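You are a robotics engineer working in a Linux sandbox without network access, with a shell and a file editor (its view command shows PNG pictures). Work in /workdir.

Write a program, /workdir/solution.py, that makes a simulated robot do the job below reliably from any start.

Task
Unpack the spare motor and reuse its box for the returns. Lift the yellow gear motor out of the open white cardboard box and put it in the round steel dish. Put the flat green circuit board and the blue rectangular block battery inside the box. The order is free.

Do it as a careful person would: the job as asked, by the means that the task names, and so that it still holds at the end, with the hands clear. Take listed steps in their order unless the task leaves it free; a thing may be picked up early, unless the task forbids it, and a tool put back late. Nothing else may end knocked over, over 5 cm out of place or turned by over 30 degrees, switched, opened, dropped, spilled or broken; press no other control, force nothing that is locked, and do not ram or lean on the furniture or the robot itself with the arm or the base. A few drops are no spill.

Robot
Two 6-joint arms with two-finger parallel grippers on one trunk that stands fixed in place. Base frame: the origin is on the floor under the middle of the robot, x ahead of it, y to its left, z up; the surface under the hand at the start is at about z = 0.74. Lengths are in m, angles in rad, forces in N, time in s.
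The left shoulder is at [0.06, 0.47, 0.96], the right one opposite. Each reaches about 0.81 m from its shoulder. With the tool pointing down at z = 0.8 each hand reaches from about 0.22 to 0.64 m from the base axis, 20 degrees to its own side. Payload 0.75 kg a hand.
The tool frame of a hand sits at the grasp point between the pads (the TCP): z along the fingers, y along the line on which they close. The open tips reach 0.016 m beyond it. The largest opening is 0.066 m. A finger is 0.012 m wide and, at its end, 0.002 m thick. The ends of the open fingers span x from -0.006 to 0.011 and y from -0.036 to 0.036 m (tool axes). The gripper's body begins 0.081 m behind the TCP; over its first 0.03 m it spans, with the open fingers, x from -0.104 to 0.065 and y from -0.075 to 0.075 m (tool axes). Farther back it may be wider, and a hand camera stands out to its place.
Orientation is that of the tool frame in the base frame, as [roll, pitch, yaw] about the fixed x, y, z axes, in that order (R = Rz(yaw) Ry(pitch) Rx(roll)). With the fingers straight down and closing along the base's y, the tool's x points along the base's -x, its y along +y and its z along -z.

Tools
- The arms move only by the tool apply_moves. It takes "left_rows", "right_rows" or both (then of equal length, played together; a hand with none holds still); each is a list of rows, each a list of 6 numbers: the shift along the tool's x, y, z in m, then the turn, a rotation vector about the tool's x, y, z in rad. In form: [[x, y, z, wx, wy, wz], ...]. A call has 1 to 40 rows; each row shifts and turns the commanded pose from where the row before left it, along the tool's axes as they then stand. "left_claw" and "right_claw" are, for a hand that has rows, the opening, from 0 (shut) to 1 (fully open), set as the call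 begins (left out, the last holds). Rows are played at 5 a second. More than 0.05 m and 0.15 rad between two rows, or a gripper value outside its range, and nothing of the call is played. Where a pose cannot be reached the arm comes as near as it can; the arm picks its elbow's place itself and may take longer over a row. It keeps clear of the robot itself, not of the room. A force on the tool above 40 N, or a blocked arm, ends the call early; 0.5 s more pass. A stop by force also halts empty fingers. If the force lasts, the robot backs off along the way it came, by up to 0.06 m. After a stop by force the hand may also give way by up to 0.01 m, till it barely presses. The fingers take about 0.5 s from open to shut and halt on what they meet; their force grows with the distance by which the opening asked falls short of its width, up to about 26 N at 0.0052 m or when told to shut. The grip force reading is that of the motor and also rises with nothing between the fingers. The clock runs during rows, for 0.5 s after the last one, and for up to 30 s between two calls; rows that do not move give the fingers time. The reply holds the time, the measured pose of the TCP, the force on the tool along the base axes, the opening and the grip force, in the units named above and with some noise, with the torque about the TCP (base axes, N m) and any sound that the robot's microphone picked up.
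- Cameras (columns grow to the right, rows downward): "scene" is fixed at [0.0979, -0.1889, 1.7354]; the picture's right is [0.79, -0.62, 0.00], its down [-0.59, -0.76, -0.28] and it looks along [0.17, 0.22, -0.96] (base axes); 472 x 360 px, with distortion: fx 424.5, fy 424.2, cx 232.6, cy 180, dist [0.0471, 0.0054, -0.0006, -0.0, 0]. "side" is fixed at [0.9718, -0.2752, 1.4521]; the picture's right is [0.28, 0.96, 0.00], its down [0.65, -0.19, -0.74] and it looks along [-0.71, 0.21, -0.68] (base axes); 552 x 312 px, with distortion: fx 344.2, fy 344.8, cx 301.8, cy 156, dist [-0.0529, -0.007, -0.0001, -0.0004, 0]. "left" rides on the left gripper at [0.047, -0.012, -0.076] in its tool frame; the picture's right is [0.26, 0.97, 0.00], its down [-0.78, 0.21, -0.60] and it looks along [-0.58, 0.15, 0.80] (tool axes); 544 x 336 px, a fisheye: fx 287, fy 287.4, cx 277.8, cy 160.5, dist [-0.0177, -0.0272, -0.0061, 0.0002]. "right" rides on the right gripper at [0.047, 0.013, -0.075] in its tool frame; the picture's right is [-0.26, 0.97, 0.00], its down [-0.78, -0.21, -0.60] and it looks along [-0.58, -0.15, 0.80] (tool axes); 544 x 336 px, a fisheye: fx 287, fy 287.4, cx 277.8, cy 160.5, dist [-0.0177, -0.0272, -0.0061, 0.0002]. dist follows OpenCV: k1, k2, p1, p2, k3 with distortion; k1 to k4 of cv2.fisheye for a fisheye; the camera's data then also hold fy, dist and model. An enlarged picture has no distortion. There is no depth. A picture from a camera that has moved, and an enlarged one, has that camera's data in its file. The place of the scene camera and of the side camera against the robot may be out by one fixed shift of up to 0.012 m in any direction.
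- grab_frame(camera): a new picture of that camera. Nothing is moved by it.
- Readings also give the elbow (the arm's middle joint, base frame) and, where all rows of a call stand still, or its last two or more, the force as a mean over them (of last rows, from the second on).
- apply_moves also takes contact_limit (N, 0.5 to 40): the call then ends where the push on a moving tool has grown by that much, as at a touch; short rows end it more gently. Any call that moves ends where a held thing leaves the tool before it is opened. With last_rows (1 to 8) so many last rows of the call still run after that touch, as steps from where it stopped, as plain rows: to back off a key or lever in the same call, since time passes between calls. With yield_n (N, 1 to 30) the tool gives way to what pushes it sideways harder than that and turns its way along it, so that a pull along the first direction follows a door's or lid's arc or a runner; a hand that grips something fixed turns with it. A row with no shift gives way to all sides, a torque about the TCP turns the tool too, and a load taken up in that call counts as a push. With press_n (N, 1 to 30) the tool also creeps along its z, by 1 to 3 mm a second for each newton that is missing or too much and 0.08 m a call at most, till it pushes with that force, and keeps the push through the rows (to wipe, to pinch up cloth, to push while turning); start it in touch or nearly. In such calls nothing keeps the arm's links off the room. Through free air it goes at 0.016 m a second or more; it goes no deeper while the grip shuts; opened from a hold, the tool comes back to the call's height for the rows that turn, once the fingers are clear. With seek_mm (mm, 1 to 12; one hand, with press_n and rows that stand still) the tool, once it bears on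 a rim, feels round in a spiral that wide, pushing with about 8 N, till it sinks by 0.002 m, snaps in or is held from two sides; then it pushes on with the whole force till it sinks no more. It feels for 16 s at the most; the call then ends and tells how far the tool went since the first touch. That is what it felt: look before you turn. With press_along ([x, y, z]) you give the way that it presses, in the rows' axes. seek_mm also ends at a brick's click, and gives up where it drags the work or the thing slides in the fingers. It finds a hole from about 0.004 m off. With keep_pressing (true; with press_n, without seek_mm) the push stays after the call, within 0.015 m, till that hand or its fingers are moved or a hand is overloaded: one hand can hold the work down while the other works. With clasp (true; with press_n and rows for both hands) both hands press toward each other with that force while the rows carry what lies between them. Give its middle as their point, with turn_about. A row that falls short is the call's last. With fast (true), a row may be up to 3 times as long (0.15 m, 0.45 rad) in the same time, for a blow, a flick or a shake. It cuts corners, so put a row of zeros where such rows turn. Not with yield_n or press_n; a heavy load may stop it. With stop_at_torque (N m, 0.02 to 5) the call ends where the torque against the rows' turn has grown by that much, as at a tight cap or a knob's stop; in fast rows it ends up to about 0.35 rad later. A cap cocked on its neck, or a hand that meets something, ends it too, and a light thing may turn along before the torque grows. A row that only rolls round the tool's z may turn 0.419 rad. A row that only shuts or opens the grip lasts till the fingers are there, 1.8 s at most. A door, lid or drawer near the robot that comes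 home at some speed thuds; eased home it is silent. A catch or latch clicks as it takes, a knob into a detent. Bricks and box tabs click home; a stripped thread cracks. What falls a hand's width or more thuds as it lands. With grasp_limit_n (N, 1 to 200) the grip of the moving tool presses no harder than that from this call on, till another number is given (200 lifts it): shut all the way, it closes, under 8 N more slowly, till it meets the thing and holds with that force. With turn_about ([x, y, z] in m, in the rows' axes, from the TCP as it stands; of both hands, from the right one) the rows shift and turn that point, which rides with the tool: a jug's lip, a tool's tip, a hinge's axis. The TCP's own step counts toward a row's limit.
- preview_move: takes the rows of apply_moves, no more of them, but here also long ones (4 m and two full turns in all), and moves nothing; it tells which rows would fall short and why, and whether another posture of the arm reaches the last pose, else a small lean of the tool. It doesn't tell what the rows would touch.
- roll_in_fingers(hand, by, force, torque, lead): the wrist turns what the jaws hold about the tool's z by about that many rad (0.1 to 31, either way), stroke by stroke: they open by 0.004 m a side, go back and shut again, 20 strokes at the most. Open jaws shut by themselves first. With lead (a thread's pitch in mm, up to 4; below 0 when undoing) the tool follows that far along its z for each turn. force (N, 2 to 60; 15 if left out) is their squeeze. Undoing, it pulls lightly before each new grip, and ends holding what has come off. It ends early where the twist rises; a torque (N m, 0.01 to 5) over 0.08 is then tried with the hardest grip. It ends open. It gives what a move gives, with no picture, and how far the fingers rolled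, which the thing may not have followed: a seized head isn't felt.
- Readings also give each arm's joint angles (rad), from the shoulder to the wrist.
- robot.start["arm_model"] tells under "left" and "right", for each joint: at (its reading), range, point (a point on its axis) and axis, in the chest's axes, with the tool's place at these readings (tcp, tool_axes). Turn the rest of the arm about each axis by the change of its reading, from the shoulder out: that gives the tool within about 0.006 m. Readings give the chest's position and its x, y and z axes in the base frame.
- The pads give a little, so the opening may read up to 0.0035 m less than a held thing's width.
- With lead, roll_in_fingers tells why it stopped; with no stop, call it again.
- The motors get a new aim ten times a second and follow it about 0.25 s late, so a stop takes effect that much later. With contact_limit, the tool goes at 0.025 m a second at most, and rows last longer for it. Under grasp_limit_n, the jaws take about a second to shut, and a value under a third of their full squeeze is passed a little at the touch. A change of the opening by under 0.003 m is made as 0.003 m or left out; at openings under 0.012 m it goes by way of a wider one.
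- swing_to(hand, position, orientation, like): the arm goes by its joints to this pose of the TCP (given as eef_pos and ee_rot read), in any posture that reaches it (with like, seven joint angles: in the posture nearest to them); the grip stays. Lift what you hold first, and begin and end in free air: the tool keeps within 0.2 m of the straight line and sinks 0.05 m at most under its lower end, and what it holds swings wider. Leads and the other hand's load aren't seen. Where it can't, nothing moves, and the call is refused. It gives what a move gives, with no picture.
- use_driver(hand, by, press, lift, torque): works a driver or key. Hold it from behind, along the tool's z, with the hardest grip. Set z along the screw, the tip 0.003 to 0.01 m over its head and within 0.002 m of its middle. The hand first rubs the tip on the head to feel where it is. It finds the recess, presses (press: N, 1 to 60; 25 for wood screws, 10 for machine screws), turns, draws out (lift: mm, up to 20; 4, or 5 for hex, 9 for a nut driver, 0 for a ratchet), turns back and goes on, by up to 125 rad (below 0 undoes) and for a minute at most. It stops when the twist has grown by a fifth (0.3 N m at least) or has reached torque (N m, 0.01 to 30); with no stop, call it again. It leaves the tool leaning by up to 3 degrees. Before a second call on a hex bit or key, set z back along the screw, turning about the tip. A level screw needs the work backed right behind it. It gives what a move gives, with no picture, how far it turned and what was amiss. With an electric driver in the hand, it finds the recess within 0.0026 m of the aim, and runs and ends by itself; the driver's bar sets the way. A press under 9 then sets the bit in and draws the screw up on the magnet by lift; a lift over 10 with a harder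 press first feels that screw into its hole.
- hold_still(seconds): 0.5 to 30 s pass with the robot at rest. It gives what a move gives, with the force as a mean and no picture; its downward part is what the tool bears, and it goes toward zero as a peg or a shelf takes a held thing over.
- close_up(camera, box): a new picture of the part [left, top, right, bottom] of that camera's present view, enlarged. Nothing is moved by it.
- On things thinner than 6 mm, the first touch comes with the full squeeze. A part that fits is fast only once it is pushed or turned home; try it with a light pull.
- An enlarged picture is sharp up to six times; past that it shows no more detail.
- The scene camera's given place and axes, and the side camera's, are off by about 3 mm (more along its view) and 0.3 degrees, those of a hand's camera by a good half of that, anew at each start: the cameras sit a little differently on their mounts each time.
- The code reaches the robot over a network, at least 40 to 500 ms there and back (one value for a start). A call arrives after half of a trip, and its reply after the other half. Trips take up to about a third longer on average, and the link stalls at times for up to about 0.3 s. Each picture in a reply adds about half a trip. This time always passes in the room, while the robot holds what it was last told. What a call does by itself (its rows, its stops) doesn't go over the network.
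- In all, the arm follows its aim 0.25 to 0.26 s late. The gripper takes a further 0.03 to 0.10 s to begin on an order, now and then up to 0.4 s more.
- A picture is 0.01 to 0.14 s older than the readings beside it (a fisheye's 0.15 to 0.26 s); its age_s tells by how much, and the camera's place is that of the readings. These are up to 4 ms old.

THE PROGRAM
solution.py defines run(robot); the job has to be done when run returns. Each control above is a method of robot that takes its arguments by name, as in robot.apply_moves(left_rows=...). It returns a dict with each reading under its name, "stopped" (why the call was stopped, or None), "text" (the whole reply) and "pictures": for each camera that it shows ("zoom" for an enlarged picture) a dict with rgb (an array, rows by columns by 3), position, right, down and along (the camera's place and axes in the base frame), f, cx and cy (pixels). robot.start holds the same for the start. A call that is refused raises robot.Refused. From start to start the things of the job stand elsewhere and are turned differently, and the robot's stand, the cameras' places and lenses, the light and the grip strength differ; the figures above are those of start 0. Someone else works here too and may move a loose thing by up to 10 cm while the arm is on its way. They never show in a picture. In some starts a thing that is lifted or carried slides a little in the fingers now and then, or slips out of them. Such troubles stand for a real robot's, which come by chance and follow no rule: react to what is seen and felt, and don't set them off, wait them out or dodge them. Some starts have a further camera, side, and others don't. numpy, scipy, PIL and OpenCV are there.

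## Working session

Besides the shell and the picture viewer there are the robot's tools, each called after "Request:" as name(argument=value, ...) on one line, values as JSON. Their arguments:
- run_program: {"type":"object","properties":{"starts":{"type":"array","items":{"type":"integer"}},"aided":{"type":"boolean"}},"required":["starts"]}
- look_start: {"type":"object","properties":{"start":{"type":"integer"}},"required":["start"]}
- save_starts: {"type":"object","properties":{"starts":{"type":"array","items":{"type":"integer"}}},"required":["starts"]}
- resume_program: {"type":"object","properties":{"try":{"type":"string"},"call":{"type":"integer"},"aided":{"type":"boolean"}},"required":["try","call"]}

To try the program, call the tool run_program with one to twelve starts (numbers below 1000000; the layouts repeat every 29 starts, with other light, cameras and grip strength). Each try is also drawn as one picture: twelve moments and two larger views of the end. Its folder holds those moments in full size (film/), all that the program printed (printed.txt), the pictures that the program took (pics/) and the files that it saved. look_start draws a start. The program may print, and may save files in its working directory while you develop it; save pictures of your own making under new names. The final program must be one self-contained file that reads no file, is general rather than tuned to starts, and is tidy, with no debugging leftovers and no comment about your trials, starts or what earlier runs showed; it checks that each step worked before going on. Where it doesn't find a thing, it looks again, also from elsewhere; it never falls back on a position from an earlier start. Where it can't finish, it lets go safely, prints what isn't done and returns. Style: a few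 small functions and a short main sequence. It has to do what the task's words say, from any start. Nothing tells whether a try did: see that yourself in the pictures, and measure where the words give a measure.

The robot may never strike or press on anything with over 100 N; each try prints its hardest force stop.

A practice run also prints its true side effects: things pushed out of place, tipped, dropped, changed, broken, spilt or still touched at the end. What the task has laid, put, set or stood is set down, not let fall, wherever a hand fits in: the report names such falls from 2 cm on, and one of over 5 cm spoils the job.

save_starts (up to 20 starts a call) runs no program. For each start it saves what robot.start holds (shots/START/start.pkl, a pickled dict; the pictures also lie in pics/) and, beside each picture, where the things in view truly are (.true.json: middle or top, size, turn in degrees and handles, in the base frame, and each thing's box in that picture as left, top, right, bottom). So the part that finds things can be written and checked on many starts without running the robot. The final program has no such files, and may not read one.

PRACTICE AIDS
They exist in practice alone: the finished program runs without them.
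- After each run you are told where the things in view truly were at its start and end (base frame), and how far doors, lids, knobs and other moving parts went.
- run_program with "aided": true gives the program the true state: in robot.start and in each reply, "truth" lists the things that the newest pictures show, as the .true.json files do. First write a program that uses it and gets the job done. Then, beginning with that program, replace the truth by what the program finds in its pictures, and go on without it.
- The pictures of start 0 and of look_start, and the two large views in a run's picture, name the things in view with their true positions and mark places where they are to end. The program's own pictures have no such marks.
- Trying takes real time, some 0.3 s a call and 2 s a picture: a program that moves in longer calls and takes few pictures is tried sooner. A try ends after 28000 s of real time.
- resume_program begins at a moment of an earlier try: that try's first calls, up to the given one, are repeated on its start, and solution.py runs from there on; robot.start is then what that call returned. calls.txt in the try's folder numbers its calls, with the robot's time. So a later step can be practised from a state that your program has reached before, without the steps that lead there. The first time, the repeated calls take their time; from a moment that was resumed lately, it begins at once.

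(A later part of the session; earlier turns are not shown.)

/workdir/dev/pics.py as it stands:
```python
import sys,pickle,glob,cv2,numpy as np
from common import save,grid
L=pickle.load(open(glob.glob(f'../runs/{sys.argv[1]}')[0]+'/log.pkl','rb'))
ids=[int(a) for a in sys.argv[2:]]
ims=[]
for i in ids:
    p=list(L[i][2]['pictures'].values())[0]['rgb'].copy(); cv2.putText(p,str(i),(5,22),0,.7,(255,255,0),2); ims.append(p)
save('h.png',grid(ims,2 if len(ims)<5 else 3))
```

Request:
run_program(starts=[186,187,188,189,190,191,192,193,194,195,196,197], aided=true)

```text
start 186: the program ran to its end; ended at 312 s after 211 calls; force stops 0; side effects: none; picture: runs/047_start186/film.png
truly, at the start (base frame, m): gear motor middle [0.416, -0.079, 0.766], turned 107.0 degrees; parts dish top [0.544, 0.141, 0.754], turned 98.0 degrees; blinker kit board middle [0.636, -0.281, 0.746], turned 118.0 degrees; spares box middle [0.414, -0.082, 0.788], turned 107.0 degrees; block battery middle [0.218, -0.228, 0.764], turned 128.0 degrees; red probe middle [0.398, -0.278, 0.745], turned -135.0 degrees; black probe middle [0.428, -0.308, 0.745], turned -135.0 degrees; green rechargeable cell middle [0.492, -0.209, 0.748], turned -135.0 degrees; foam pad middle [0.414, -0.082, 0.748], turned 107.0 degrees; orange rechargeable cell middle [0.502, -0.22, 0.748], turned -135.0 degrees; blue rechargeable cell middle [0.513, -0.23, 0.748], turned -135.0 degrees; cell tray middle [0.509, -0.226, 0.744], turned -135.0 degrees; purple rechargeable cell middle [0.524, -0.241, 0.748], turned -135.0 degrees; black test lead middle [0.37, -0.41, 0.746]; black test lead plug middle [0.34, -0.453, 0.779], turned -135.0 degrees; clear glass fuse middle [0.465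, -0.387, 0.743], turned -126.0 degrees
truly, at the end (base frame, m): gear motor middle [0.539, 0.146, 0.766], turned -128.0 degrees; parts dish top [0.544, 0.141, 0.754], turned 98.0 degrees; blinker kit board middle [0.413, -0.078, 0.753], turned -164.0 degrees; spares box middle [0.414, -0.081, 0.788], turned 106.0 degrees; block battery middle [0.425, -0.11, 0.76], turned 16.0 degrees; red test lead plug middle [0.318, -0.474, 0.779], turned -135.0 degrees; black test lead plug middle [0.34, -0.453, 0.779], turned -135.0 degrees; meter dial middle [0.364, -0.499, 0.778], turned to 0.0 degrees (shut 0.0, open 270.0); red test lead middle [0.28, -0.413, 0.746]; multimeter middle [0.371, -0.506, 0.758], turned -135.0 degrees; new carbon filter middle [0.271, -0.599, 0.745], turned -135.0 degrees; black test lead middle [0.37, -0.41, 0.746]; push switch middle [0.14, -0.647, 0.774], turned -46.0 degrees; push switch middle [0.15, -0.661, 0.775], turned -123.0 degrees; push switch middle [0.127, -0.661, 0.779], turned 135.0 degrees; push switch middle [0.138, -0.661, 0.774], turned -54.0 degrees
truly, parts that move: meter dial turns from 0 (shut) to 270 (open) degrees: 0 at the start, 0 to 0 on the way, 0 at the end; front case latch turns from 0 (shut) to 178 (open) degrees: 178 at the start, 178 to 178 on the way, 178 at the end; kitchen scale tare button slides from 0 (shut) to 2 (open) mm: -0 at the start, -0 to -0 on the way, -0 at the end; motor axle turns from 0 (shut) to 360 (open) degrees: -0 at the start, -0 to -0 on the way, -0 at the end; test key slides from 0 (shut) to 2 (open) mm: -0 at the start, -0 to -0 on the way, -0 at the end; case handle turns from 0 (shut) to 90 (open) degrees: 0 at the start, 0 to 0 on the way, 0 at the end; fan power key slides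 from 0 (shut) to 2 (open) mm: -0 at the start, -0 to -0 on the way, -0 at the end; tester power key slides from 0 (shut) to 2 (open) mm: -0 at the start, -0 to -0 on the way, -0 at the end

start 187: the program ran to its end; ended at 456 s after 278 calls; force stops 0; side effects: none; picture: runs/047_start187/film.png
truly, at the start (base frame, m): gear motor middle [0.324, -0.092, 0.766], turned -45.0 degrees; parts dish top [0.282, 0.227, 0.754], turned 9.0 degrees; blinker kit board middle [0.456, -0.023, 0.746], turned 19.0 degrees; spares box middle [0.324, -0.089, 0.788], turned -45.0 degrees; block battery middle [0.233, -0.187, 0.764], turned 36.0 degrees; soldering iron middle [0.456, 0.136, 0.78], turned -90.0 degrees; steel parts dish middle [0.282, 0.227, 0.761], turned 9.0 degrees; foam pad middle [0.324, -0.089, 0.748], turned -45.0 degrees; iron stand middle [0.455, 0.122, 0.763], turned -90.0 degrees; green rechargeable cell middle [0.446, -0.1, 0.748], turned -90.0 degrees; orange rechargeable cell middle [0.461, -0.1, 0.748], turned -90.0 degrees; red probe middle [0.428, -0.215, 0.745], turned -90.0 degrees; blue rechargeable cell middle [0.476, -0.1, 0.748], turned -90.0 degrees; tin of brass wool middle [0.54, 0.115, 0.755], turned -90.0 degrees; cell tray middle [0.47, -0.1, 0.744], turned -90.0 degrees; purple rechargeable cell middle [0.491, -0.1, 0.748], turned -90.0 degrees
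truly, at the end (base frame, m): gear motor middle [0.27, 0.23, 0.767], turned 86.0 degrees; parts dish top [0.282, 0.227, 0.754], turned 9.0 degrees; blinker kit board middle [0.333, -0.094, 0.755], turned 43.0 degrees; spares box middle [0.334, -0.094, 0.788], turned -46.0 degrees; block battery middle [0.334, -0.092, 0.785], turned 44.0 degrees; spares box lid middle [0.28, -0.5, 0.744], turned -90.0 degrees; microfibre cloth middle [0.289, 0.658, 0.761], its own corners [[0.334, 0.761, 0.743], [0.37, 0.645, 0.743], [0.239, 0.528, 0.743], [0.289, 0.717, 0.804]], 28% lying open; nail brush middle [0.45, 0.52, 0.757], turned -80.0 degrees; supply lead plug middle [0.463, 0.369, 0.768], turned -90.0 degrees; red test lead middle [0.44, -0.394, 0.746]; red test lead plug middle [0.51, -0.41, 0.779], turned -90.0 degrees; LED lamp board middle [0.455, 0.35, 0.749], turned -90.0 degrees; black test lead plug middle [0.51, -0.38, 0.779], turned -90.0 degrees; steel parts dish middle [0.282, 0.227, 0.761], turned 9.0 degrees; cross screwdriver middle [0.525, 0.5, 0.755], turned -86.0 degrees; meter dial middle [0.56, -0.395, 0.778], turned to 0.0 degrees (shut 0.0, open 270.0)
truly, parts that move: meter dial turns from 0 (shut) to 270 (open) degrees: 0 at the start, 0 to 0 on the way, 0 at the end; voltage dial turns from 0 (shut) to 270 (open) degrees: 0 at the start, 0 to 0 on the way, 0 at the end; supply power key slides from 0 (shut) to 2 (open) mm: -0 at the start, -0 to -0 on the way, -0 at the end; heat dial turns from 0 (shut) to 270 (open) degrees: 0 at the start, 0 to 0 on the way, 0 at the end; motor axle turns from 0 (shut) to 360 (open) degrees: -0 at the start, -0 to -0 on the way, -0 at the end
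Trouble: the motor slipped out of the fingers.
Trouble: something is in the hand's way.
Trouble: the motor lies otherwise than it did.
Trouble: the circuit board slipped out of the fingers.

start 188: the program ran to its end; ended at 298 s after 200 calls; force stops 0; side effects: none; picture: runs/047_start188/film.png
truly, at the start (base frame, m): gear motor middle [0.415, 0.061, 0.766], turned 90.0 degrees; parts dish top [0.312, 0.313, 0.754], turned 38.0 degrees; blinker kit board middle [0.614, 0.044, 0.746], turned -91.0 degrees; spares box middle [0.413, 0.058, 0.788], turned 90.0 degrees; block battery middle [0.301, -0.257, 0.764], turned -53.0 degrees; red probe middle [0.478, -0.115, 0.745], turned -90.0 degrees; black probe middle [0.52, -0.115, 0.745], turned -90.0 degrees; foam pad middle [0.413, 0.058, 0.748], turned 90.0 degrees; green rechargeable cell middle [0.496, 0.0, 0.748], turned -90.0 degrees; orange rechargeable cell middle [0.511, 0.0, 0.748], turned -90.0 degrees; blue rechargeable cell middle [0.526, 0.0, 0.748], turned -90.0 degrees; cell tray middle [0.52, 0.0, 0.744], turned -90.0 degrees; red test lead middle [0.49, -0.294, 0.746]; steel parts dish middle [0.312, 0.313, 0.761], turned 38.0 degrees; purple rechargeable cell middle [0.541, 0.0, 0.748], turned -90.0 degrees; black test lead plug middle [0.56, -0.28, 0.779], turned -90.0 degrees
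truly, at the end (base frame, m): gear motor middle [0.323, 0.314, 0.766], turned 56.0 degrees; parts dish top [0.312, 0.313, 0.754], turned 38.0 degrees; blinker kit board middle [0.419, 0.064, 0.753], turned 0.0 degrees; spares box middle [0.413, 0.057, 0.788], turned 90.0 degrees; block battery middle [0.416, 0.027, 0.759], turned 3.0 degrees; spares box lid middle [0.33, -0.4, 0.744], turned -90.0 degrees; steel parts dish middle [0.312, 0.313, 0.761], turned 38.0 degrees; LED lamp board middle [0.505, 0.45, 0.749], turned -90.0 degrees; nail brush middle [0.5, 0.62, 0.757], turned -80.0 degrees; microfibre cloth middle [0.339, 0.758, 0.761], its own corners [[0.384, 0.861, 0.743], [0.42, 0.745, 0.743], [0.289, 0.628, 0.743], [0.339, 0.817, 0.804]], 28% lying open; red test lead middle [0.49, -0.294, 0.746]
truly, parts that move: switch plunger slides from 0 (shut) to 2 (open) mm: -0 at the start, -0 to -0 on the way, -0 at the end; voltage dial turns from 0 (shut) to 270 (open) degrees: 0 at the start, 0 to 0 on the way, 0 at the end; motor axle turns from 0 (shut) to 360 (open) degrees: -0 at the start, -0 to -0 on the way, -0 at the end; meter dial turns from 0 (shut) to 270 (open) degrees: 0 at the start, 0 to 0 on the way, 0 at the end; heat dial turns from 0 (shut) to 270 (open) degrees: 0 at the start, 0 to 0 on the way, 0 at the end; fan power key slides from 0 (shut) to 2 (open) mm: -0 at the start, -0 to -0 on the way, -0 at the end; station power key slides from 0 (shut) to 2 (open) mm: -0 at the start, -0 to -0 on the way, -0 at the end

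start 189: the program ran to its end; ended at 215 s after 154 calls; force stops 0; side effects: none; picture: runs/047_start189/film.png
truly, at the start (base frame, m): gear motor middle [0.29, 0.038, 0.766], turned -118.0 degrees; parts dish top [0.252, 0.235, 0.754], turned 152.0 degrees; blinker kit board middle [0.579, 0.008, 0.746], turned 160.0 degrees; spares box middle [0.293, 0.039, 0.788], turned -118.0 degrees; block battery middle [0.23, -0.261, 0.764], turned 82.0 degrees; soldering iron middle [0.456, 0.186, 0.78], turned -90.0 degrees; motor axle middle [0.267, 0.036, 0.763], turned to -0.0 degrees (shut 0.0, open 360.0); steel parts dish middle [0.252, 0.235, 0.761], turned 152.0 degrees; foam pad middle [0.293, 0.039, 0.748], turned -118.0 degrees; iron stand middle [0.455, 0.172, 0.763], turned -90.0 degrees; black test lead plug middle [0.51, -0.33, 0.779], turned -90.0 degrees; spares box lid middle [0.28, -0.45, 0.744], turned -90.0 degrees; red test lead middle [0.44, -0.344, 0.746]; meter dial middle [0.56, -0.345, 0.778], turned to 0.0 degrees (shut 0.0, open 270.0); new carbon filter middle [0.565, -0.482, 0.745], turned -90.0 degrees; push switch bin middle [0.52, -0.627, 0.765], turned -90.0 degrees
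truly, at the end (base frame, m): gear motor middle [0.249, 0.245, 0.766], turned -136.0 degrees; parts dish top [0.252, 0.235, 0.754], turned 152.0 degrees; blinker kit board middle [0.292, 0.041, 0.753], turned 148.0 degrees; spares box middle [0.291, 0.04, 0.788], turned -120.0 degrees; block battery middle [0.275, 0.014, 0.761], turned -29.0 degrees; spares box lid middle [0.28, -0.45, 0.744], turned -90.0 degrees; motor axle middle [0.226, 0.251, 0.763], turned to -0.0 degrees (shut 0.0, open 360.0); supply lead plug middle [0.463, 0.419, 0.768], turned -90.0 degrees; nail brush middle [0.45, 0.57, 0.757], turned -80.0 degrees; steel parts dish middle [0.252, 0.235, 0.761], turned 152.0 degrees; LED lamp board middle [0.455, 0.4, 0.749], turned -90.0 degrees; microfibre cloth middle [0.289, 0.708, 0.761], its own corners [[0.334, 0.811, 0.743], [0.37, 0.695, 0.743], [0.239, 0.578, 0.743], [0.289, 0.767, 0.804]], 28% lying open; red test lead middle [0.44, -0.344, 0.746]; red test lead plug middle [0.51, -0.36, 0.779], turned -90.0 degrees; black test lead plug middle [0.51, -0.33, 0.779], turned -90.0 degrees; supply lead middle [0.532, 0.39, 0.76]
truly, parts that move: motor axle turns from 0 (shut) to 360 (open) degrees: -0 at the start, -0 to -0 on the way, -0 at the end; meter dial turns from 0 (shut) to 270 (open) degrees: 0 at the start, 0 to 0 on the way, 0 at the end; front case latch turns from 0 (shut) to 178 (open) degrees: 178 at the start, 178 to 178 on the way, 178 at the end; switch plunger slides from 0 (shut) to 2 (open) mm: -0 at the start, -0 to -0 on the way, -0 at the end; voltage dial turns from 0 (shut) to 270 (open) degrees: 0 at the start, 0 to 0 on the way, 0 at the end; heat dial turns from 0 (shut) to 270 (open) degrees: 0 at the start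, 0 to 0 on the way, 0 at the end; fan power key slides from 0 (shut) to 2 (open) mm: -0 at the start, -0 to -0 on the way, -0 at the end

start 190: the program ran to its end; ended at 480 s after 313 calls; force stops 0; side effects: none; picture: runs/047_start190/film.png
truly, at the start (base frame, m): gear motor middle [0.381, -0.04, 0.766], turned -66.0 degrees; parts dish top [0.358, 0.242, 0.754], turned 5.0 degrees; blinker kit board middle [0.613, 0.059, 0.746], turned 90.0 degrees; spares box middle [0.382, -0.037, 0.788], turned -66.0 degrees; block battery middle [0.243, -0.25, 0.764], turned 125.0 degrees; foam pad middle [0.382, -0.037, 0.748], turned -66.0 degrees; red probe middle [0.478, -0.115, 0.745], turned -90.0 degrees; steel parts dish middle [0.358, 0.242, 0.761], turned 5.0 degrees; black probe middle [0.52, -0.115, 0.745], turned -90.0 degrees; green rechargeable cell middle [0.496, 0.0, 0.748], turned -90.0 degrees; red test lead middle [0.49, -0.294, 0.746]; soldering iron middle [0.506, 0.236, 0.78], turned -90.0 degrees; orange rechargeable cell middle [0.511, 0.0, 0.748], turned -90.0 degrees; black test lead plug middle [0.56, -0.28, 0.779], turned -90.0 degrees; blue rechargeable cell middle [0.526, 0.0, 0.748], turned -90.0 degrees; black test lead middle [0.552, -0.228, 0.746]
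truly, at the end (base frame, m): gear motor middle [0.371, 0.242, 0.766], turned 48.0 degrees; parts dish top [0.358, 0.242, 0.754], turned 5.0 degrees; blinker kit board middle [0.385, -0.044, 0.756], turned -161.0 degrees; spares box middle [0.376, -0.031, 0.788], turned -66.0 degrees; block battery middle [0.384, -0.028, 0.783], turned 27.0 degrees; spares box lid middle [0.33, -0.4, 0.744], turned -90.0 degrees; supply lead plug middle [0.513, 0.469, 0.768], turned -90.0 degrees; steel parts dish middle [0.358, 0.242, 0.761], turned 5.0 degrees; LED lamp board middle [0.505, 0.45, 0.749], turned -90.0 degrees; nail brush middle [0.5, 0.62, 0.757], turned -80.0 degrees; microfibre cloth middle [0.339, 0.758, 0.761], its own corners [[0.384, 0.861, 0.743], [0.42, 0.745, 0.743], [0.289, 0.628, 0.743], [0.339, 0.817, 0.804]], 28% lying open; push switch middle [0.557, -0.578, 0.779], turned -180.0 degrees; red test lead middle [0.49, -0.294, 0.746]; soldering iron middle [0.506, 0.236, 0.78], turned -90.0 degrees; push switch middle [0.558, -0.594, 0.774], turned 118.0 degrees
truly, parts that move: switch plunger slides from 0 (shut) to 2 (open) mm: -0 at the start, -0 to -0 on the way, -0 at the end; meter dial turns from 0 (shut) to 270 (open) degrees: 0 at the start, 0 to 0 on the way, 0 at the end; motor axle turns from 0 (shut) to 360 (open) degrees: -0 at the start, -0 to -0 on the way, -0 at the end; heat dial turns from 0 (shut) to 270 (open) degrees: 0 at the start, 0 to 0 on the way, 0 at the end; station power key slides from 0 (shut) to 2 (open) mm: -0 at the start, -0 to -0 on the way, -0 at the end; fan power key slides from 0 (shut) to 2 (open) mm: -0 at the start, -0 to -0 on the way, -0 at the end
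Trouble: the circuit board doesn't show where it was.
Trouble: the circuit board doesn't show where it was.
Trouble: the circuit board doesn't show where it was.
Trouble: the circuit board doesn't show where it was.
Trouble: the circuit board doesn't show where it was.
Trouble: the circuit board doesn't show where it was.
Trouble: the circuit board doesn't show where it was.
Trouble: the circuit board doesn't show where it was.

start 191: the program ran to its end; ended at 292 s after 194 calls; force stops 0; side effects: none; picture: runs/047_start191/film.png
truly, at the start (base frame, m): gear motor middle [0.385, -0.141, 0.766], turned 74.0 degrees; parts dish top [0.305, 0.137, 0.754], turned 15.0 degrees; blinker kit board middle [0.604, -0.058, 0.746], turned 102.0 degrees; spares box middle [0.382, -0.143, 0.788], turned 74.0 degrees; block battery middle [0.282, -0.295, 0.764], turned 74.0 degrees; steel parts dish middle [0.305, 0.137, 0.761], turned 15.0 degrees; soldering iron middle [0.506, 0.136, 0.78], turned -90.0 degrees; foam pad middle [0.382, -0.143, 0.748], turned 74.0 degrees; iron stand middle [0.505, 0.122, 0.763], turned -90.0 degrees; green rechargeable cell middle [0.496, -0.1, 0.748], turned -90.0 degrees; orange rechargeable cell middle [0.511, -0.1, 0.748], turned -90.0 degrees; blue rechargeable cell middle [0.526, -0.1, 0.748], turned -90.0 degrees; cell tray middle [0.52, -0.1, 0.744], turned -90.0 degrees; purple rechargeable cell middle [0.541, -0.1, 0.748], turned -90.0 degrees; red probe middle [0.478, -0.215, 0.745], turned -90.0 degrees; tin of brass wool middle [0.59, 0.115, 0.755], turned -90.0 degrees
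truly, at the end (base frame, m): gear motor middle [0.311, 0.135, 0.766], turned 69.0 degrees; parts dish top [0.305, 0.137, 0.754], turned 15.0 degrees; blinker kit board middle [0.377, -0.146, 0.755], turned -16.0 degrees; spares box middle [0.381, -0.144, 0.788], turned 76.0 degrees; block battery middle [0.388, -0.115, 0.758], turned -18.0 degrees; spares box lid middle [0.33, -0.5, 0.744], turned -90.0 degrees; microfibre cloth middle [0.339, 0.658, 0.761], its own corners [[0.384, 0.761, 0.743], [0.42, 0.645, 0.743], [0.289, 0.528, 0.743], [0.339, 0.717, 0.804]], 28% lying open; nail brush middle [0.5, 0.52, 0.757], turned -80.0 degrees; supply lead plug middle [0.513, 0.369, 0.768], turned -90.0 degrees; red test lead middle [0.49, -0.394, 0.746]; LED lamp board middle [0.505, 0.35, 0.749], turned -90.0 degrees; red test lead plug middle [0.56, -0.41, 0.779], turned -90.0 degrees; black test lead plug middle [0.56, -0.38, 0.779], turned -90.0 degrees
truly, parts that move: voltage dial turns from 0 (shut) to 270 (open) degrees: 0 at the start, 0 to 0 on the way, 0 at the end; heat dial turns from 0 (shut) to 270 (open) degrees: 0 at the start, 0 to 0 on the way, 0 at the end; motor axle turns from 0 (shut) to 360 (open) degrees: -0 at the start, -0 to -0 on the way, -0 at the end; fan power key slides from 0 (shut) to 2 (open) mm: -0 at the start, -0 to -0 on the way, -0 at the end

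start 192: the program ran to its end; ended at 370 s after 200 calls; force stops 0; side effects: none; picture: runs/047_start192/film.png
truly, at the start (base frame, m): gear motor middle [0.293, -0.048, 0.766], turned 139.0 degrees; parts dish top [0.274, 0.268, 0.754], turned 89.0 degrees; blinker kit board middle [0.57, 0.015, 0.746], turned -90.0 degrees; spares box middle [0.294, -0.051, 0.788], turned 139.0 degrees; block battery middle [0.429, -0.27, 0.764], turned 90.0 degrees; foam pad middle [0.294, -0.051, 0.748], turned 139.0 degrees; steel parts dish middle [0.274, 0.268, 0.761], turned 89.0 degrees; red probe middle [0.478, -0.165, 0.745], turned -90.0 degrees; green rechargeable cell middle [0.496, -0.05, 0.748], turned -90.0 degrees; soldering iron middle [0.506, 0.186, 0.78], turned -90.0 degrees; orange rechargeable cell middle [0.511, -0.05, 0.748], turned -90.0 degrees; blue rechargeable cell middle [0.526, -0.05, 0.748], turned -90.0 degrees; cell tray middle [0.52, -0.05, 0.744], turned -90.0 degrees; iron stand middle [0.505, 0.172, 0.763], turned -90.0 degrees; black probe middle [0.52, -0.165, 0.745], turned -90.0 degrees; purple rechargeable cell middle [0.541, -0.05, 0.748], turned -90.0 degrees
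truly, at the end (base frame, m): gear motor middle [0.286, 0.267, 0.766], turned 46.0 degrees; parts dish top [0.274, 0.268, 0.754], turned 89.0 degrees; blinker kit board middle [0.301, -0.058, 0.755], turned -124.0 degrees; spares box middle [0.296, -0.054, 0.788], turned 140.0 degrees; block battery middle [0.33, -0.074, 0.774], turned 50.0 degrees; spares box lid middle [0.33, -0.45, 0.744], turned -90.0 degrees; steel parts dish middle [0.274, 0.268, 0.761], turned 89.0 degrees; microfibre cloth middle [0.339, 0.708, 0.761], its own corners [[0.384, 0.811, 0.743], [0.42, 0.695, 0.743], [0.289, 0.578, 0.743], [0.339, 0.767, 0.804]], 28% lying open; supply lead plug middle [0.513, 0.419, 0.768], turned -90.0 degrees; nail brush middle [0.5, 0.57, 0.757], turned -80.0 degrees; red test lead middle [0.49, -0.344, 0.746]; LED lamp board middle [0.505, 0.4, 0.749], turned -90.0 degrees; red test lead plug middle [0.56, -0.36, 0.779], turned -90.0 degrees; black test lead plug middle [0.56, -0.33, 0.779], turned -90.0 degrees
truly, parts that move: voltage dial turns from 0 (shut) to 270 (open) degrees: 0 at the start, 0 to 0 on the way, 0 at the end; meter dial turns from 0 (shut) to 270 (open) degrees: 0 at the start, 0 to 0 on the way, 0 at the end; motor axle turns from 0 (shut) to 360 (open) degrees: -0 at the start, -0 to -0 on the way, -0 at the end; heat dial turns from 0 (shut) to 270 (open) degrees: 0 at the start, 0 to 0 on the way, 0 at the end; fan power key slides from 0 (shut) to 2 (open) mm: -0 at the start, -0 to -0 on the way, -0 at the end
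Trouble: the fingers are so low that they would pinch the foam pad.

start 193: the program ran to its end; ended at 365 s after 204 calls; force stops 0; side effects: none; picture: runs/047_start193/film.png
truly, at the start (base frame, m): gear motor middle [0.279, -0.044, 0.766], turned 104.0 degrees; parts dish top [0.322, 0.122, 0.754], turned -168.0 degrees; blinker kit board middle [0.552, -0.015, 0.746], turned 100.0 degrees; spares box middle [0.278, -0.047, 0.788], turned 104.0 degrees; block battery middle [0.344, -0.189, 0.764], turned -108.0 degrees; foam pad middle [0.278, -0.047, 0.748], turned 104.0 degrees; red probe middle [0.428, -0.165, 0.745], turned -90.0 degrees; steel parts dish middle [0.322, 0.122, 0.761], turned -168.0 degrees; black probe middle [0.47, -0.165, 0.745], turned -90.0 degrees; green rechargeable cell middle [0.446, -0.05, 0.748], turned -90.0 degrees; orange rechargeable cell middle [0.461, -0.05, 0.748], turned -90.0 degrees; blue rechargeable cell middle [0.476, -0.05, 0.748], turned -90.0 degrees; cell tray middle [0.47, -0.05, 0.744], turned -90.0 degrees; purple rechargeable cell middle [0.491, -0.05, 0.748], turned -90.0 degrees; black test lead middle [0.502, -0.278, 0.746]; soldering iron middle [0.456, 0.186, 0.78], turned -90.0 degrees
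truly, at the end (base frame, m): gear motor middle [0.332, 0.118, 0.766], turned 40.0 degrees; parts dish top [0.322, 0.122, 0.754], turned -168.0 degrees; blinker kit board middle [0.281, -0.057, 0.755], turned -165.0 degrees; spares box middle [0.278, -0.053, 0.788], turned 106.0 degrees; block battery middle [0.279, -0.055, 0.786], turned -163.0 degrees; spares box lid middle [0.28, -0.45, 0.744], turned -90.0 degrees; supply lead plug middle [0.463, 0.419, 0.768], turned -90.0 degrees; nail brush middle [0.45, 0.57, 0.757], turned -80.0 degrees; microfibre cloth middle [0.289, 0.708, 0.761], its own corners [[0.334, 0.811, 0.743], [0.37, 0.695, 0.743], [0.239, 0.578, 0.743], [0.289, 0.767, 0.804]], 28% lying open; LED lamp board middle [0.455, 0.4, 0.749], turned -90.0 degrees; red test lead middle [0.44, -0.344, 0.746]; red test lead plug middle [0.51, -0.36, 0.779], turned -90.0 degrees; black test lead plug middle [0.51, -0.33, 0.779], turned -90.0 degrees; push switch middle [0.507, -0.628, 0.779], turned -180.0 degrees; push switch middle [0.52, -0.629, 0.777], turned 7.0 degrees; push switch middle [0.508, -0.644, 0.774], turned 118.0 degrees
truly, parts that move: voltage dial turns from 0 (shut) to 270 (open) degrees: 0 at the start, 0 to 0 on the way, 0 at the end; heat dial turns from 0 (shut) to 270 (open) degrees: 0 at the start, 0 to 0 on the way, 0 at the end; station power key slides from 0 (shut) to 2 (open) mm: -0 at the start, -0 to -0 on the way, -0 at the end; meter dial turns from 0 (shut) to 270 (open) degrees: 0 at the start, 0 to 0 on the way, 0 at the end; motor axle turns from 0 (shut) to 360 (open) degrees: -0 at the start, -0 to -0 on the way, -0 at the end; fan power key slides from 0 (shut) to 2 (open) mm: -0 at the start, -0 to -0 on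 the way, -0 at the end
Trouble: the circuit board doesn't show where it was.
Trouble: the circuit board doesn't show where it was.
Trouble: the circuit board doesn't show where it was.

start 194: the program ran to its end; ended at 252 s after 155 calls; force stops 0; side effects: none; picture: runs/047_start194/film.png
truly, at the start (base frame, m): gear motor middle [0.344, -0.172, 0.766], turned -78.0 degrees; parts dish top [0.268, 0.07, 0.754], turned 175.0 degrees; blinker kit board middle [0.574, -0.058, 0.746], turned 28.0 degrees; spares box middle [0.345, -0.169, 0.788], turned -78.0 degrees; block battery middle [0.288, -0.282, 0.764], turned 130.0 degrees; steel parts dish middle [0.268, 0.07, 0.761], turned 175.0 degrees; soldering iron middle [0.456, 0.136, 0.78], turned -90.0 degrees; iron stand middle [0.455, 0.122, 0.763], turned -90.0 degrees; green rechargeable cell middle [0.446, -0.1, 0.748], turned -90.0 degrees; foam pad middle [0.345, -0.169, 0.748], turned -78.0 degrees; orange rechargeable cell middle [0.461, -0.1, 0.748], turned -90.0 degrees; blue rechargeable cell middle [0.476, -0.1, 0.748], turned -90.0 degrees; cell tray middle [0.47, -0.1, 0.744], turned -90.0 degrees; purple rechargeable cell middle [0.491, -0.1, 0.748], turned -90.0 degrees; tin of brass wool middle [0.54, 0.115, 0.755], turned -90.0 degrees; red probe middle [0.428, -0.215, 0.745], turned -90.0 degrees
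truly, at the end (base frame, m): gear motor middle [0.265, 0.06, 0.766], turned -27.0 degrees; parts dish top [0.268, 0.07, 0.754], turned 176.0 degrees; blinker kit board middle [0.348, -0.167, 0.756], turned 12.0 degrees; spares box middle [0.345, -0.17, 0.788], turned -78.0 degrees; block battery middle [0.351, -0.176, 0.785], turned 9.0 degrees; spares box lid middle [0.28, -0.5, 0.744], turned -90.0 degrees; microfibre cloth middle [0.289, 0.658, 0.761], its own corners [[0.334, 0.761, 0.743], [0.37, 0.645, 0.743], [0.239, 0.528, 0.743], [0.289, 0.717, 0.804]], 28% lying open; nail brush middle [0.45, 0.52, 0.757], turned -80.0 degrees; supply lead plug middle [0.463, 0.369, 0.768], turned -90.0 degrees; red test lead middle [0.44, -0.394, 0.746]; red test lead plug middle [0.51, -0.41, 0.779], turned -90.0 degrees; black test lead plug middle [0.51, -0.38, 0.779], turned -90.0 degrees; LED lamp board middle [0.455, 0.35, 0.749], turned -90.0 degrees; cross screwdriver middle [0.525, 0.5, 0.755], turned -86.0 degrees; meter dial middle [0.56, -0.395, 0.778], turned to 0.0 degrees (shut 0.0, open 270.0); black test lead middle [0.502, -0.328, 0.746]
truly, parts that move: meter dial turns from 0 (shut) to 270 (open) degrees: 0 at the start, 0 to 0 on the way, 0 at the end; motor axle turns from 0 (shut) to 360 (open) degrees: -0 at the start, -0 to -0 on the way, -0 at the end; voltage dial turns from 0 (shut) to 270 (open) degrees: 0 at the start, 0 to 0 on the way, 0 at the end; heat dial turns from 0 (shut) to 270 (open) degrees: 0 at the start, 0 to 0 on the way, 0 at the end; station power key slides from 0 (shut) to 2 (open) mm: -0 at the start, -0 to -0 on the way, -0 at the end; fan power key slides from 0 (shut) to 2 (open) mm: -0 at the start, -0 to -0 on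 the way, -0 at the end

start 195: the program ran to its end; ended at 212 s after 151 calls; force stops 0; side effects: none; picture: runs/047_start195/film.png
truly, at the start (base frame, m): gear motor middle [0.258, -0.18, 0.766], turned -175.0 degrees; parts dish top [0.293, 0.145, 0.754], turned -162.0 degrees; blinker kit board middle [0.446, -0.01, 0.746], turned -2.0 degrees; spares box middle [0.261, -0.182, 0.788], turned -175.0 degrees; block battery middle [0.267, -0.363, 0.764], turned 38.0 degrees; steel parts dish middle [0.293, 0.145, 0.761], turned -162.0 degrees; foam pad middle [0.261, -0.182, 0.748], turned -175.0 degrees; green rechargeable cell middle [0.446, -0.1, 0.748], turned -90.0 degrees; orange rechargeable cell middle [0.461, -0.1, 0.748], turned -90.0 degrees; blue rechargeable cell middle [0.476, -0.1, 0.748], turned -90.0 degrees; soldering iron middle [0.456, 0.136, 0.78], turned -90.0 degrees; cell tray middle [0.47, -0.1, 0.744], turned -90.0 degrees; purple rechargeable cell middle [0.491, -0.1, 0.748], turned -90.0 degrees; iron stand middle [0.455, 0.122, 0.763], turned -90.0 degrees; red probe middle [0.428, -0.215, 0.745], turned -90.0 degrees; reel of solder middle [0.557, 0.05, 0.755], turned 150.0 degrees
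truly, at the end (base frame, m): gear motor middle [0.287, 0.14, 0.766], turned -110.0 degrees; parts dish top [0.293, 0.145, 0.754], turned -162.0 degrees; blinker kit board middle [0.26, -0.179, 0.756], turned 95.0 degrees; spares box middle [0.261, -0.182, 0.788], turned -175.0 degrees; block battery middle [0.26, -0.184, 0.786], turned 94.0 degrees; spares box lid middle [0.28, -0.5, 0.744], turned -90.0 degrees; microfibre cloth middle [0.289, 0.658, 0.761], its own corners [[0.334, 0.761, 0.743], [0.37, 0.645, 0.743], [0.239, 0.528, 0.743], [0.289, 0.717, 0.804]], 28% lying open; nail brush middle [0.45, 0.52, 0.757], turned -80.0 degrees; red test lead middle [0.44, -0.394, 0.746]; supply lead plug middle [0.463, 0.369, 0.768], turned -90.0 degrees; red test lead plug middle [0.51, -0.41, 0.779], turned -90.0 degrees; black test lead plug middle [0.51, -0.38, 0.779], turned -90.0 degrees; LED lamp board middle [0.455, 0.35, 0.749], turned -90.0 degrees; cross screwdriver middle [0.525, 0.5, 0.755], turned -86.0 degrees; meter dial middle [0.56, -0.395, 0.778], turned to 0.0 degrees (shut 0.0, open 270.0); black test lead middle [0.502, -0.328, 0.746]
truly, parts that move: meter dial turns from 0 (shut) to 270 (open) degrees: 0 at the start, 0 to 0 on the way, 0 at the end; motor axle turns from 0 (shut) to 360 (open) degrees: -0 at the start, -0 to -0 on the way, -0 at the end; voltage dial turns from 0 (shut) to 270 (open) degrees: 0 at the start, 0 to 0 on the way, 0 at the end; heat dial turns from 0 (shut) to 270 (open) degrees: 0 at the start, 0 to 0 on the way, 0 at the end

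start 196: the program ran to its end; ended at 229 s after 149 calls; force stops 0; side effects: none; picture: runs/047_start196/film.png
truly, at the start (base frame, m): gear motor middle [0.294, 0.183, 0.766], turned -29.0 degrees; parts dish top [0.281, 0.455, 0.754], turned 102.0 degrees; blinker kit board middle [0.586, 0.193, 0.746], turned 92.0 degrees; spares box middle [0.293, 0.186, 0.788], turned -29.0 degrees; block battery middle [0.329, -0.162, 0.764], turned 135.0 degrees; red probe middle [0.428, 0.035, 0.745], turned -90.0 degrees; foam pad middle [0.293, 0.186, 0.748], turned -29.0 degrees; black probe middle [0.47, 0.035, 0.745], turned -90.0 degrees; green rechargeable cell middle [0.446, 0.15, 0.748], turned -90.0 degrees; orange rechargeable cell middle [0.461, 0.15, 0.748], turned -90.0 degrees; blue rechargeable cell middle [0.476, 0.15, 0.748], turned -90.0 degrees; steel parts dish middle [0.281, 0.455, 0.761], turned 102.0 degrees; cell tray middle [0.47, 0.15, 0.744], turned -90.0 degrees; red test lead middle [0.44, -0.144, 0.746]; black test lead plug middle [0.51, -0.13, 0.779], turned -90.0 degrees; purple rechargeable cell middle [0.491, 0.15, 0.748], turned -90.0 degrees
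truly, at the end (base frame, m): gear motor middle [0.289, 0.463, 0.766], turned 98.0 degrees; parts dish top [0.281, 0.455, 0.754], turned 102.0 degrees; blinker kit board middle [0.297, 0.182, 0.758], turned 59.0 degrees; spares box middle [0.297, 0.184, 0.788], turned -29.0 degrees; block battery middle [0.319, 0.164, 0.759], turned 65.0 degrees; steel parts dish middle [0.281, 0.455, 0.761], turned 102.0 degrees; soldering iron middle [0.456, 0.386, 0.78], turned -90.0 degrees; iron stand middle [0.455, 0.372, 0.763], turned -90.0 degrees; push switch middle [0.507, -0.428, 0.779], turned -180.0 degrees; push switch middle [0.508, -0.444, 0.774], turned 118.0 degrees; spares box lid middle [0.28, -0.25, 0.744], turned -90.0 degrees; push switch middle [0.52, -0.429, 0.777], turned 7.0 degrees; supply lead plug middle [0.463, 0.619, 0.768], turned -90.0 degrees; LED lamp board middle [0.455, 0.6, 0.749], turned -90.0 degrees; push switch bin middle [0.52, -0.427, 0.765], turned -90.0 degrees; iron cord middle [0.533, 0.475, 0.751]
truly, parts that move: switch plunger slides from 0 (shut) to 2 (open) mm: -0 at the start, -0 to -0 on the way, -0 at the end; motor axle turns from 0 (shut) to 360 (open) degrees: -0 at the start, -0 to -0 on the way, -0 at the end; front case latch turns from 0 (shut) to 178 (open) degrees: 178 at the start, 178 to 178 on the way, 178 at the end; meter dial turns from 0 (shut) to 270 (open) degrees: 0 at the start, 0 to 0 on the way, 0 at the end; voltage dial turns from 0 (shut) to 270 (open) degrees: 0 at the start, 0 to 0 on the way, 0 at the end; fan power key slides from 0 (shut) to 2 (open) mm: -0 at the start, -0 to -0 on the way, -0 at the end; heat dial turns from 0 (shut) to 270 (open) degrees: 0 at the start, 0 to 0 on the way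, 0 at the end; station power key slides from 0 (shut) to 2 (open) mm: -0 at the start, -0 to -0 on the way, -0 at the end

start 197: the program ran to its end; ended at 295 s after 172 calls; force stops 0; side effects: none; picture: runs/047_start197/film.png
truly, at the start (base frame, m): gear motor middle [0.315, -0.066, 0.766], turned 62.0 degrees; parts dish top [0.587, 0.147, 0.754], turned -4.0 degrees; blinker kit board middle [0.631, -0.277, 0.746], turned 57.0 degrees; spares box middle [0.312, -0.067, 0.788], turned 62.0 degrees; block battery middle [0.371, -0.206, 0.764], turned -71.0 degrees; motor axle middle [0.338, -0.064, 0.763], turned to -0.0 degrees (shut 0.0, open 360.0); foam pad middle [0.312, -0.067, 0.748], turned 62.0 degrees; red probe middle [0.398, -0.278, 0.745], turned -135.0 degrees; steel parts dish middle [0.587, 0.147, 0.761], turned -4.0 degrees; black probe middle [0.428, -0.308, 0.745], turned -135.0 degrees; green rechargeable cell middle [0.492, -0.209, 0.748], turned -135.0 degrees; orange rechargeable cell middle [0.502, -0.22, 0.748], turned -135.0 degrees; blue rechargeable cell middle [0.513, -0.23, 0.748], turned -135.0 degrees; cell tray middle [0.509, -0.226, 0.744], turned -135.0 degrees; purple rechargeable cell middle [0.524, -0.241, 0.748], turned -135.0 degrees; red test lead middle [0.28, -0.413, 0.746]
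truly, at the end (base frame, m): gear motor middle [0.588, 0.149, 0.766], turned 65.0 degrees; parts dish top [0.587, 0.147, 0.754], turned -4.0 degrees; blinker kit board middle [0.316, -0.061, 0.755], turned -26.0 degrees; spares box middle [0.312, -0.064, 0.788], turned 62.0 degrees; block battery middle [0.315, -0.062, 0.785], turned 151.0 degrees; red test lead plug middle [0.318, -0.474, 0.779], turned -135.0 degrees; black test lead plug middle [0.34, -0.453, 0.779], turned -135.0 degrees; meter dial middle [0.364, -0.499, 0.778], turned to 0.0 degrees (shut 0.0, open 270.0); red test lead middle [0.28, -0.413, 0.746]; multimeter middle [0.371, -0.506, 0.758], turned -135.0 degrees; black test lead middle [0.37, -0.41, 0.746]; new carbon filter middle [0.271, -0.599, 0.745], turned -135.0 degrees; push switch middle [0.14, -0.647, 0.774], turned -46.0 degrees; push switch middle [0.15, -0.661, 0.775], turned -123.0 degrees; push switch middle [0.127, -0.661, 0.779], turned 135.0 degrees; push switch middle [0.138, -0.661, 0.774], turned -54.0 degrees
truly, parts that move: motor axle turns from 0 (shut) to 360 (open) degrees: -0 at the start, -0 to -0 on the way, -0 at the end; meter dial turns from 0 (shut) to 270 (open) degrees: 0 at the start, 0 to 0 on the way, 0 at the end; front case latch turns from 0 (shut) to 178 (open) degrees: 178 at the start, 178 to 178 on the way, 178 at the end; kitchen scale tare button slides from 0 (shut) to 2 (open) mm: -0 at the start, -0 to -0 on the way, -0 at the end; switch plunger slides from 0 (shut) to 2 (open) mm: -0 at the start, -0 to -0 on the way, -0 at the end; tester power key slides from 0 (shut) to 2 (open) mm: -0 at the start, -0 to -0 on the way, -0 at the end; fan power key slides from 0 (shut) to 2 (open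) mm: -0 at the start, -0 to -0 on the way, -0 at the end
```

```bash
cd /workdir/dev; cat t21.py; for r in 190 193; do grep -B3 "TROUBLE" ../runs/047_start$r/dbg.txt | grep -v "^--\| to \[" | cut -c1-170 | head -26; echo; done
```

```text
import sys,pickle,glob
exec(open('p1_see.py').read()+open('p2_find.py').read())
from common import save,grid,proj
L=pickle.load(open(glob.glob(f'../runs/{sys.argv[1]}')[0]+'/log.pkl','rb'))
ims=[]
for i in range(int(sys.argv[2]),int(sys.argv[3])):
    n,k,o=L[i]
    if n not in('grab_frame','close_up'): continue
    t=next((x for j in range(i,i-30,-1) for x in L[j][2].get('truth') or [] if x['name']=='blinker kit board'),None)
    for c,p in o['pictures'].items():
        u,v=proj(p,np.array(t['centre']))[0]; H,W=p['rgb'].shape[:2]
        if 20<u<W-20 and 20<v<H-20:
            d=np.linalg.norm(np.array(t['centre'])-p['position']); r=int(p['f']*.08/d)
            crop=cv2.getRectSubPix(p['rgb'],(2*r,2*r),(float(u),float(v))); crop=cv2.resize(crop,(300,300),interpolation=cv2.INTER_CUBIC); cv2.putText(crop,str(i),(5,22),0,.7,(255,255,0),2); ims.append(crop)
save('h.png',grid(ims[:12],4))
   look 71 left True [ 0.1  0.2 -0.   0.  -0.  -0.1]
   locate circuit board [((0.36), [0.664, 0.116], None), ((0.33), [0.665, 0.114], None)]
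TROUBLE 71 the circuit board doesn't show where it was
   look 86 left True [ 0.4 -0.3  0.   0.   0.   0.1]
   locate circuit board [((0.4), [0.67, 0.116], None), ((0.27), [0.673, 0.115], None)]
TROUBLE 86 the circuit board doesn't show where it was
   look 101 left True [ 0.6 -0.5 -0.2  0.  -0.   0.1]
   locate circuit board [((0.4), [0.67, 0.116], None), ((0.27), [0.673, 0.114], None)]
TROUBLE 101 the circuit board doesn't show where it was
   look 116 left True [ 0.6 -0.5 -0.1  0.  -0.   0. ]
   locate circuit board [((0.4), [0.67, 0.115], None), ((0.25), [0.676, 0.111], None)]
TROUBLE 116 the circuit board doesn't show where it was
   look 131 left True [ 0.5 -0.5 -0.1  0.  -0.   0. ]
   locate circuit board [((0.4), [0.67, 0.115], None), ((0.27), [0.673, 0.115], None)]
TROUBLE 131 the circuit board doesn't show where it was
   look 146 left True [ 0.4 -0.   0.   0.  -0.   0. ]
   locate circuit board [((0.4), [0.67, 0.115], None), ((0.26), [0.673, 0.115], None)]
TROUBLE 146 the circuit board doesn't show where it was
   look 161 left True [ 0.5 -0.4  0.5  0.  -0.   0. ]
   locate circuit board [((0.4), [0.67, 0.115], None), ((0.26), [0.673, 0.115], None)]
TROUBLE 161 the circuit board doesn't show where it was
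   look 176 left True [ 0.2 -0.1 -0.3 -0.  -0.  -0. ]
   locate circuit board [((0.39), [0.67, 0.115], None), ((0.25), [0.664, 0.131], None)]
TROUBLE 176 the circuit board doesn't show where it was

   look 74 right True [ 0.3 -0.2 -0.2  0.   0.1  0. ]
   locate circuit board []
TROUBLE 74 the circuit board doesn't show where it was
   look 90 left True [ 0.1 -0.3  0.3  0.   0.  -0. ]
   locate circuit board [((0.21), [0.5, 0.044], None), ((0.16), [0.598, 0.092], None), ((0.16), [0.594, 0.092], None)]
TROUBLE 90 the circuit board doesn't show where it was
   look 106 left True [ 0.1 -0.6  0.1  0.  -0.  -0.1]
   locate circuit board [((0.18), [0.501, 0.037], None), ((0.17), [0.596, 0.091], None), ((0.17), [0.596, 0.091], None)]
TROUBLE 106 the circuit board doesn't show where it was
```

```bash
cd /workdir/dev; grep "locate circuit\|err circuit\|ways circ\|pull\|gripped circ" ../runs/047_start190/dbg.txt | cut -c1-150 | awk 'NR<12 || NR>36'; echo;  grep "locate circuit\|err circuit\|ways circ\|pull" ../runs/047_start193/dbg.txt | cut -c1-150 | head -22; python3 pics.py 047_start190 71 86; cp h.png h1.png; python3 pics.py 047_start193 74 90; python3 -c "
import cv2,numpy as np
a,b=cv2.imread('h1.png'),cv2.imread('h.png'); cv2.imwrite('h.png',np.vstack([a,b]))"
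```

```text
   locate circuit board [((0.85), [0.609, 0.062], None), ((0.31), [0.605, 0.156], None)]
      err circuit board [-3.9  2.5] 0 true [0.613, 0.059, 0.746] 90.0 0
ways circuit board [((11.4), 'left', 57), ((27.3), 'left', None), ((31.7), 'right', -47)]
   locate circuit board [((0.85), [0.608, 0.062], None), ((0.82), [0.608, 0.062], None)]
      err circuit board [-5.1  2.7] 1 true [0.613, 0.059, 0.746] 90.0 0
   locate circuit board [((0.36), [0.664, 0.116], None), ((0.33), [0.665, 0.114], None)]
   locate circuit board [((0.86), [0.672, 0.114], None), ((0.31), [0.607, 0.164], None)]
      err circuit board [-3.1  3.1] 0 true [0.675, 0.111, 0.746] 97.0 0
ways circuit board [((14.6), 'left', 55)]
   locate circuit board [((0.64), [0.67, 0.115], None), ((0.59), [0.671, 0.114], None)]
      err circuit board [-5.1  3.7] 5 true [0.675, 0.111, 0.746] 97.0 0
   locate circuit board [((0.87), [0.672, 0.114], None), ((0.31), [0.605, 0.156], None)]
      err circuit board [-3.  3.] 0 true [0.675, 0.111, 0.746] 97.0 0
ways circuit board [((29.1), 'left', 55)]
   locate circuit board [((0.58), [0.671, 0.114], None), ((0.5), [0.67, 0.114], None)]
      err circuit board [-4.3  3.4] 2 true [0.675, 0.111, 0.746] 97.0 0
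   locate circuit board [((0.4), [0.67, 0.115], None), ((0.26), [0.673, 0.115], None)]
   locate circuit board [((0.87), [0.672, 0.114], None), ((0.31), [0.607, 0.163], None)]
      err circuit board [-3.  3.] 0 true [0.675, 0.111, 0.746] 97.0 0
ways circuit board [((32.0), 'left', 56)]
   locate circuit board [((0.59), [0.671, 0.115], None), ((0.48), [0.671, 0.114], None)]
      err circuit board [-4.1  3.6] 2 true [0.675, 0.111, 0.746] 97.0 0
   locate circuit board [((0.39), [0.67, 0.115], None), ((0.25), [0.664, 0.131], None)]
   locate circuit board [((0.86), [0.672, 0.114], None), ((0.31), [0.605, 0.156], None)]
      err circuit board [-3.1  3. ] 0 true [0.675, 0.111, 0.746] 97.0 0
ways circuit board [((34.9), 'left', 57)]
   locate circuit board [((0.6), [0.671, 0.115], None), ((0.52), [0.67, 0.114], None)]
      err circuit board [-4.   3.6] 1 true [0.675, 0.111, 0.746] 97.0 0
   locate circuit board [((0.42), [0.67, 0.115], None), ((0.28), [0.672, 0.114], None)]
      err circuit board [-5.5  4.2] 6 true [0.675, 0.111, 0.746] 97.0 0
  pull [-0.035 -0.02   0.   ] 0 0.705 4.2
   locate circuit board [((0.64), [0.64, 0.1], None), ((0.62), [0.64, 0.098], None)]
      err circuit board [-4.9  3.5] 1 true [0.645, 0.096, 0.746] 98.0 0
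ways circuit board [((12.2), 'left', 37), ((22.4), 'left', None), ((45.3), 'left', None)]
   locate circuit board [((0.58), [0.641, 0.098], None), ((0.46), [0.641, 0.098], None)]
      err circuit board [-3.7  1.9] 1 true [0.645, 0.096, 0.746] 98.0 0
   locate circuit board [((0.52), [0.641, 0.099], None), ((0.45), [0.639, 0.109], None)]
      err circuit board [-4.2  3.3] 1 true [0.645, 0.096, 0.746] 98.0 0
  pull [-0.03  -0.015  0.   ] 0.7 0.689 0.8
   locate circuit board [((0.72), [0.613, 0.084], None), ((0.71), [0.612, 0.083], None), ((0.17), [0.623, 0.153], None)]
      err circuit board [-4.4  3.7] 1 true [0.617, 0.08, 0.746] 136.0 0
ways circuit board [((10.1), 'left', None), ((11.4), 'left', 27), ((24.7), 'left', None)]
   locate circuit board [((0.77), [0.613, 0.084], None), ((0.73), [0.612, 0.083], None), ((0.29), [0.612, 0.158], None)]
      err circuit board [-4.1  3.5] 2 true [0.617, 0.08, 0.746] 136.0 0
   locate circuit board [((0.76), [0.613, 0.083], None), ((0.76), [0.613, 0.082], None)]
      err circuit board [-3.9  2.6] 0 true [0.617, 0.08, 0.746] 136.0 0
  gripped circuit board 0.0486

   locate circuit board [((0.9), [0.55, -0.018], None), ((0.29), [0.551, 0.103], None)]
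      err circuit board [-1.8 -2.8] 0 true [0.552, -0.015, 0.746] 100.0 0
ways circuit board [((7.3), 'right', -61), ((10.1), 'left', 36), ((18.0), 'right', None), ((28.7), 'left', None), ((40.6), 'right', None)]
   locate circuit board [((0.91), [0.55, -0.019], None), ((0.91), [0.549, -0.019], None), ((0.29), [0.564, 0.096], None)]
      err circuit board [-2.4 -3.5] 0 true [0.552, -0.015, 0.746] 100.0 0
   locate circuit board []
   locate circuit board [((0.8), [0.496, 0.066], None), ((0.27), [0.557, 0.102], None)]
      err circuit board [-2.2 -2.7] -2 true [0.498, 0.069, 0.746] 110.0 0
ways circuit board [((5.5), 'left', 40), ((8.1), 'left', None), ((8.7), 'left', None), ((9.8), 'right', -65), ((37.7), 'right', None)]
   locate circuit board [((0.51), [0.495, 0.066], None), ((0.46), [0.495, 0.067], None), ((0.42), [0.564, 0.101], None)]
      err circuit board [-2.5 -2.6] -1 true [0.498, 0.069, 0.746] 110.0 0
   locate circuit board [((0.21), [0.5, 0.044], None), ((0.16), [0.598, 0.092], None), ((0.16), [0.594, 0.092], None)]
   locate circuit board [((0.79), [0.496, 0.066], None), ((0.27), [0.556, 0.102], None)]
      err circuit board [-2.2 -2.7] -2 true [0.498, 0.069, 0.746] 110.0 0
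ways circuit board [((8.5), 'left', 40), ((9.1), 'left', None), ((9.3), 'left', None), ((9.8), 'right', -65), ((37.8), 'right', None)]
   locate circuit board [((0.55), [0.496, 0.067], None), ((0.48), [0.495, 0.067], None), ((0.43), [0.563, 0.102], None)]
      err circuit board [-2.1 -2.5] -1 true [0.498, 0.069, 0.746] 110.0 0
   locate circuit board [((0.18), [0.501, 0.037], None), ((0.17), [0.596, 0.091], None), ((0.17), [0.596, 0.091], None)]
   locate circuit board [((0.79), [0.496, 0.066], None), ((0.25), [0.567, 0.103], None)]
      err circuit board [-2.3 -2.7] -2 true [0.498, 0.069, 0.746] 110.0 0
ways circuit board [((8.0), 'left', None), ((9.1), 'left', None), ((9.8), 'right', -65), ((11.2), 'left', 40), ((37.6), 'right', None)]
   locate circuit board [((0.74), [0.495, 0.067], None), ((0.68), [0.496, 0.067], None), ((0.37), [0.564, 0.102], None)]
```

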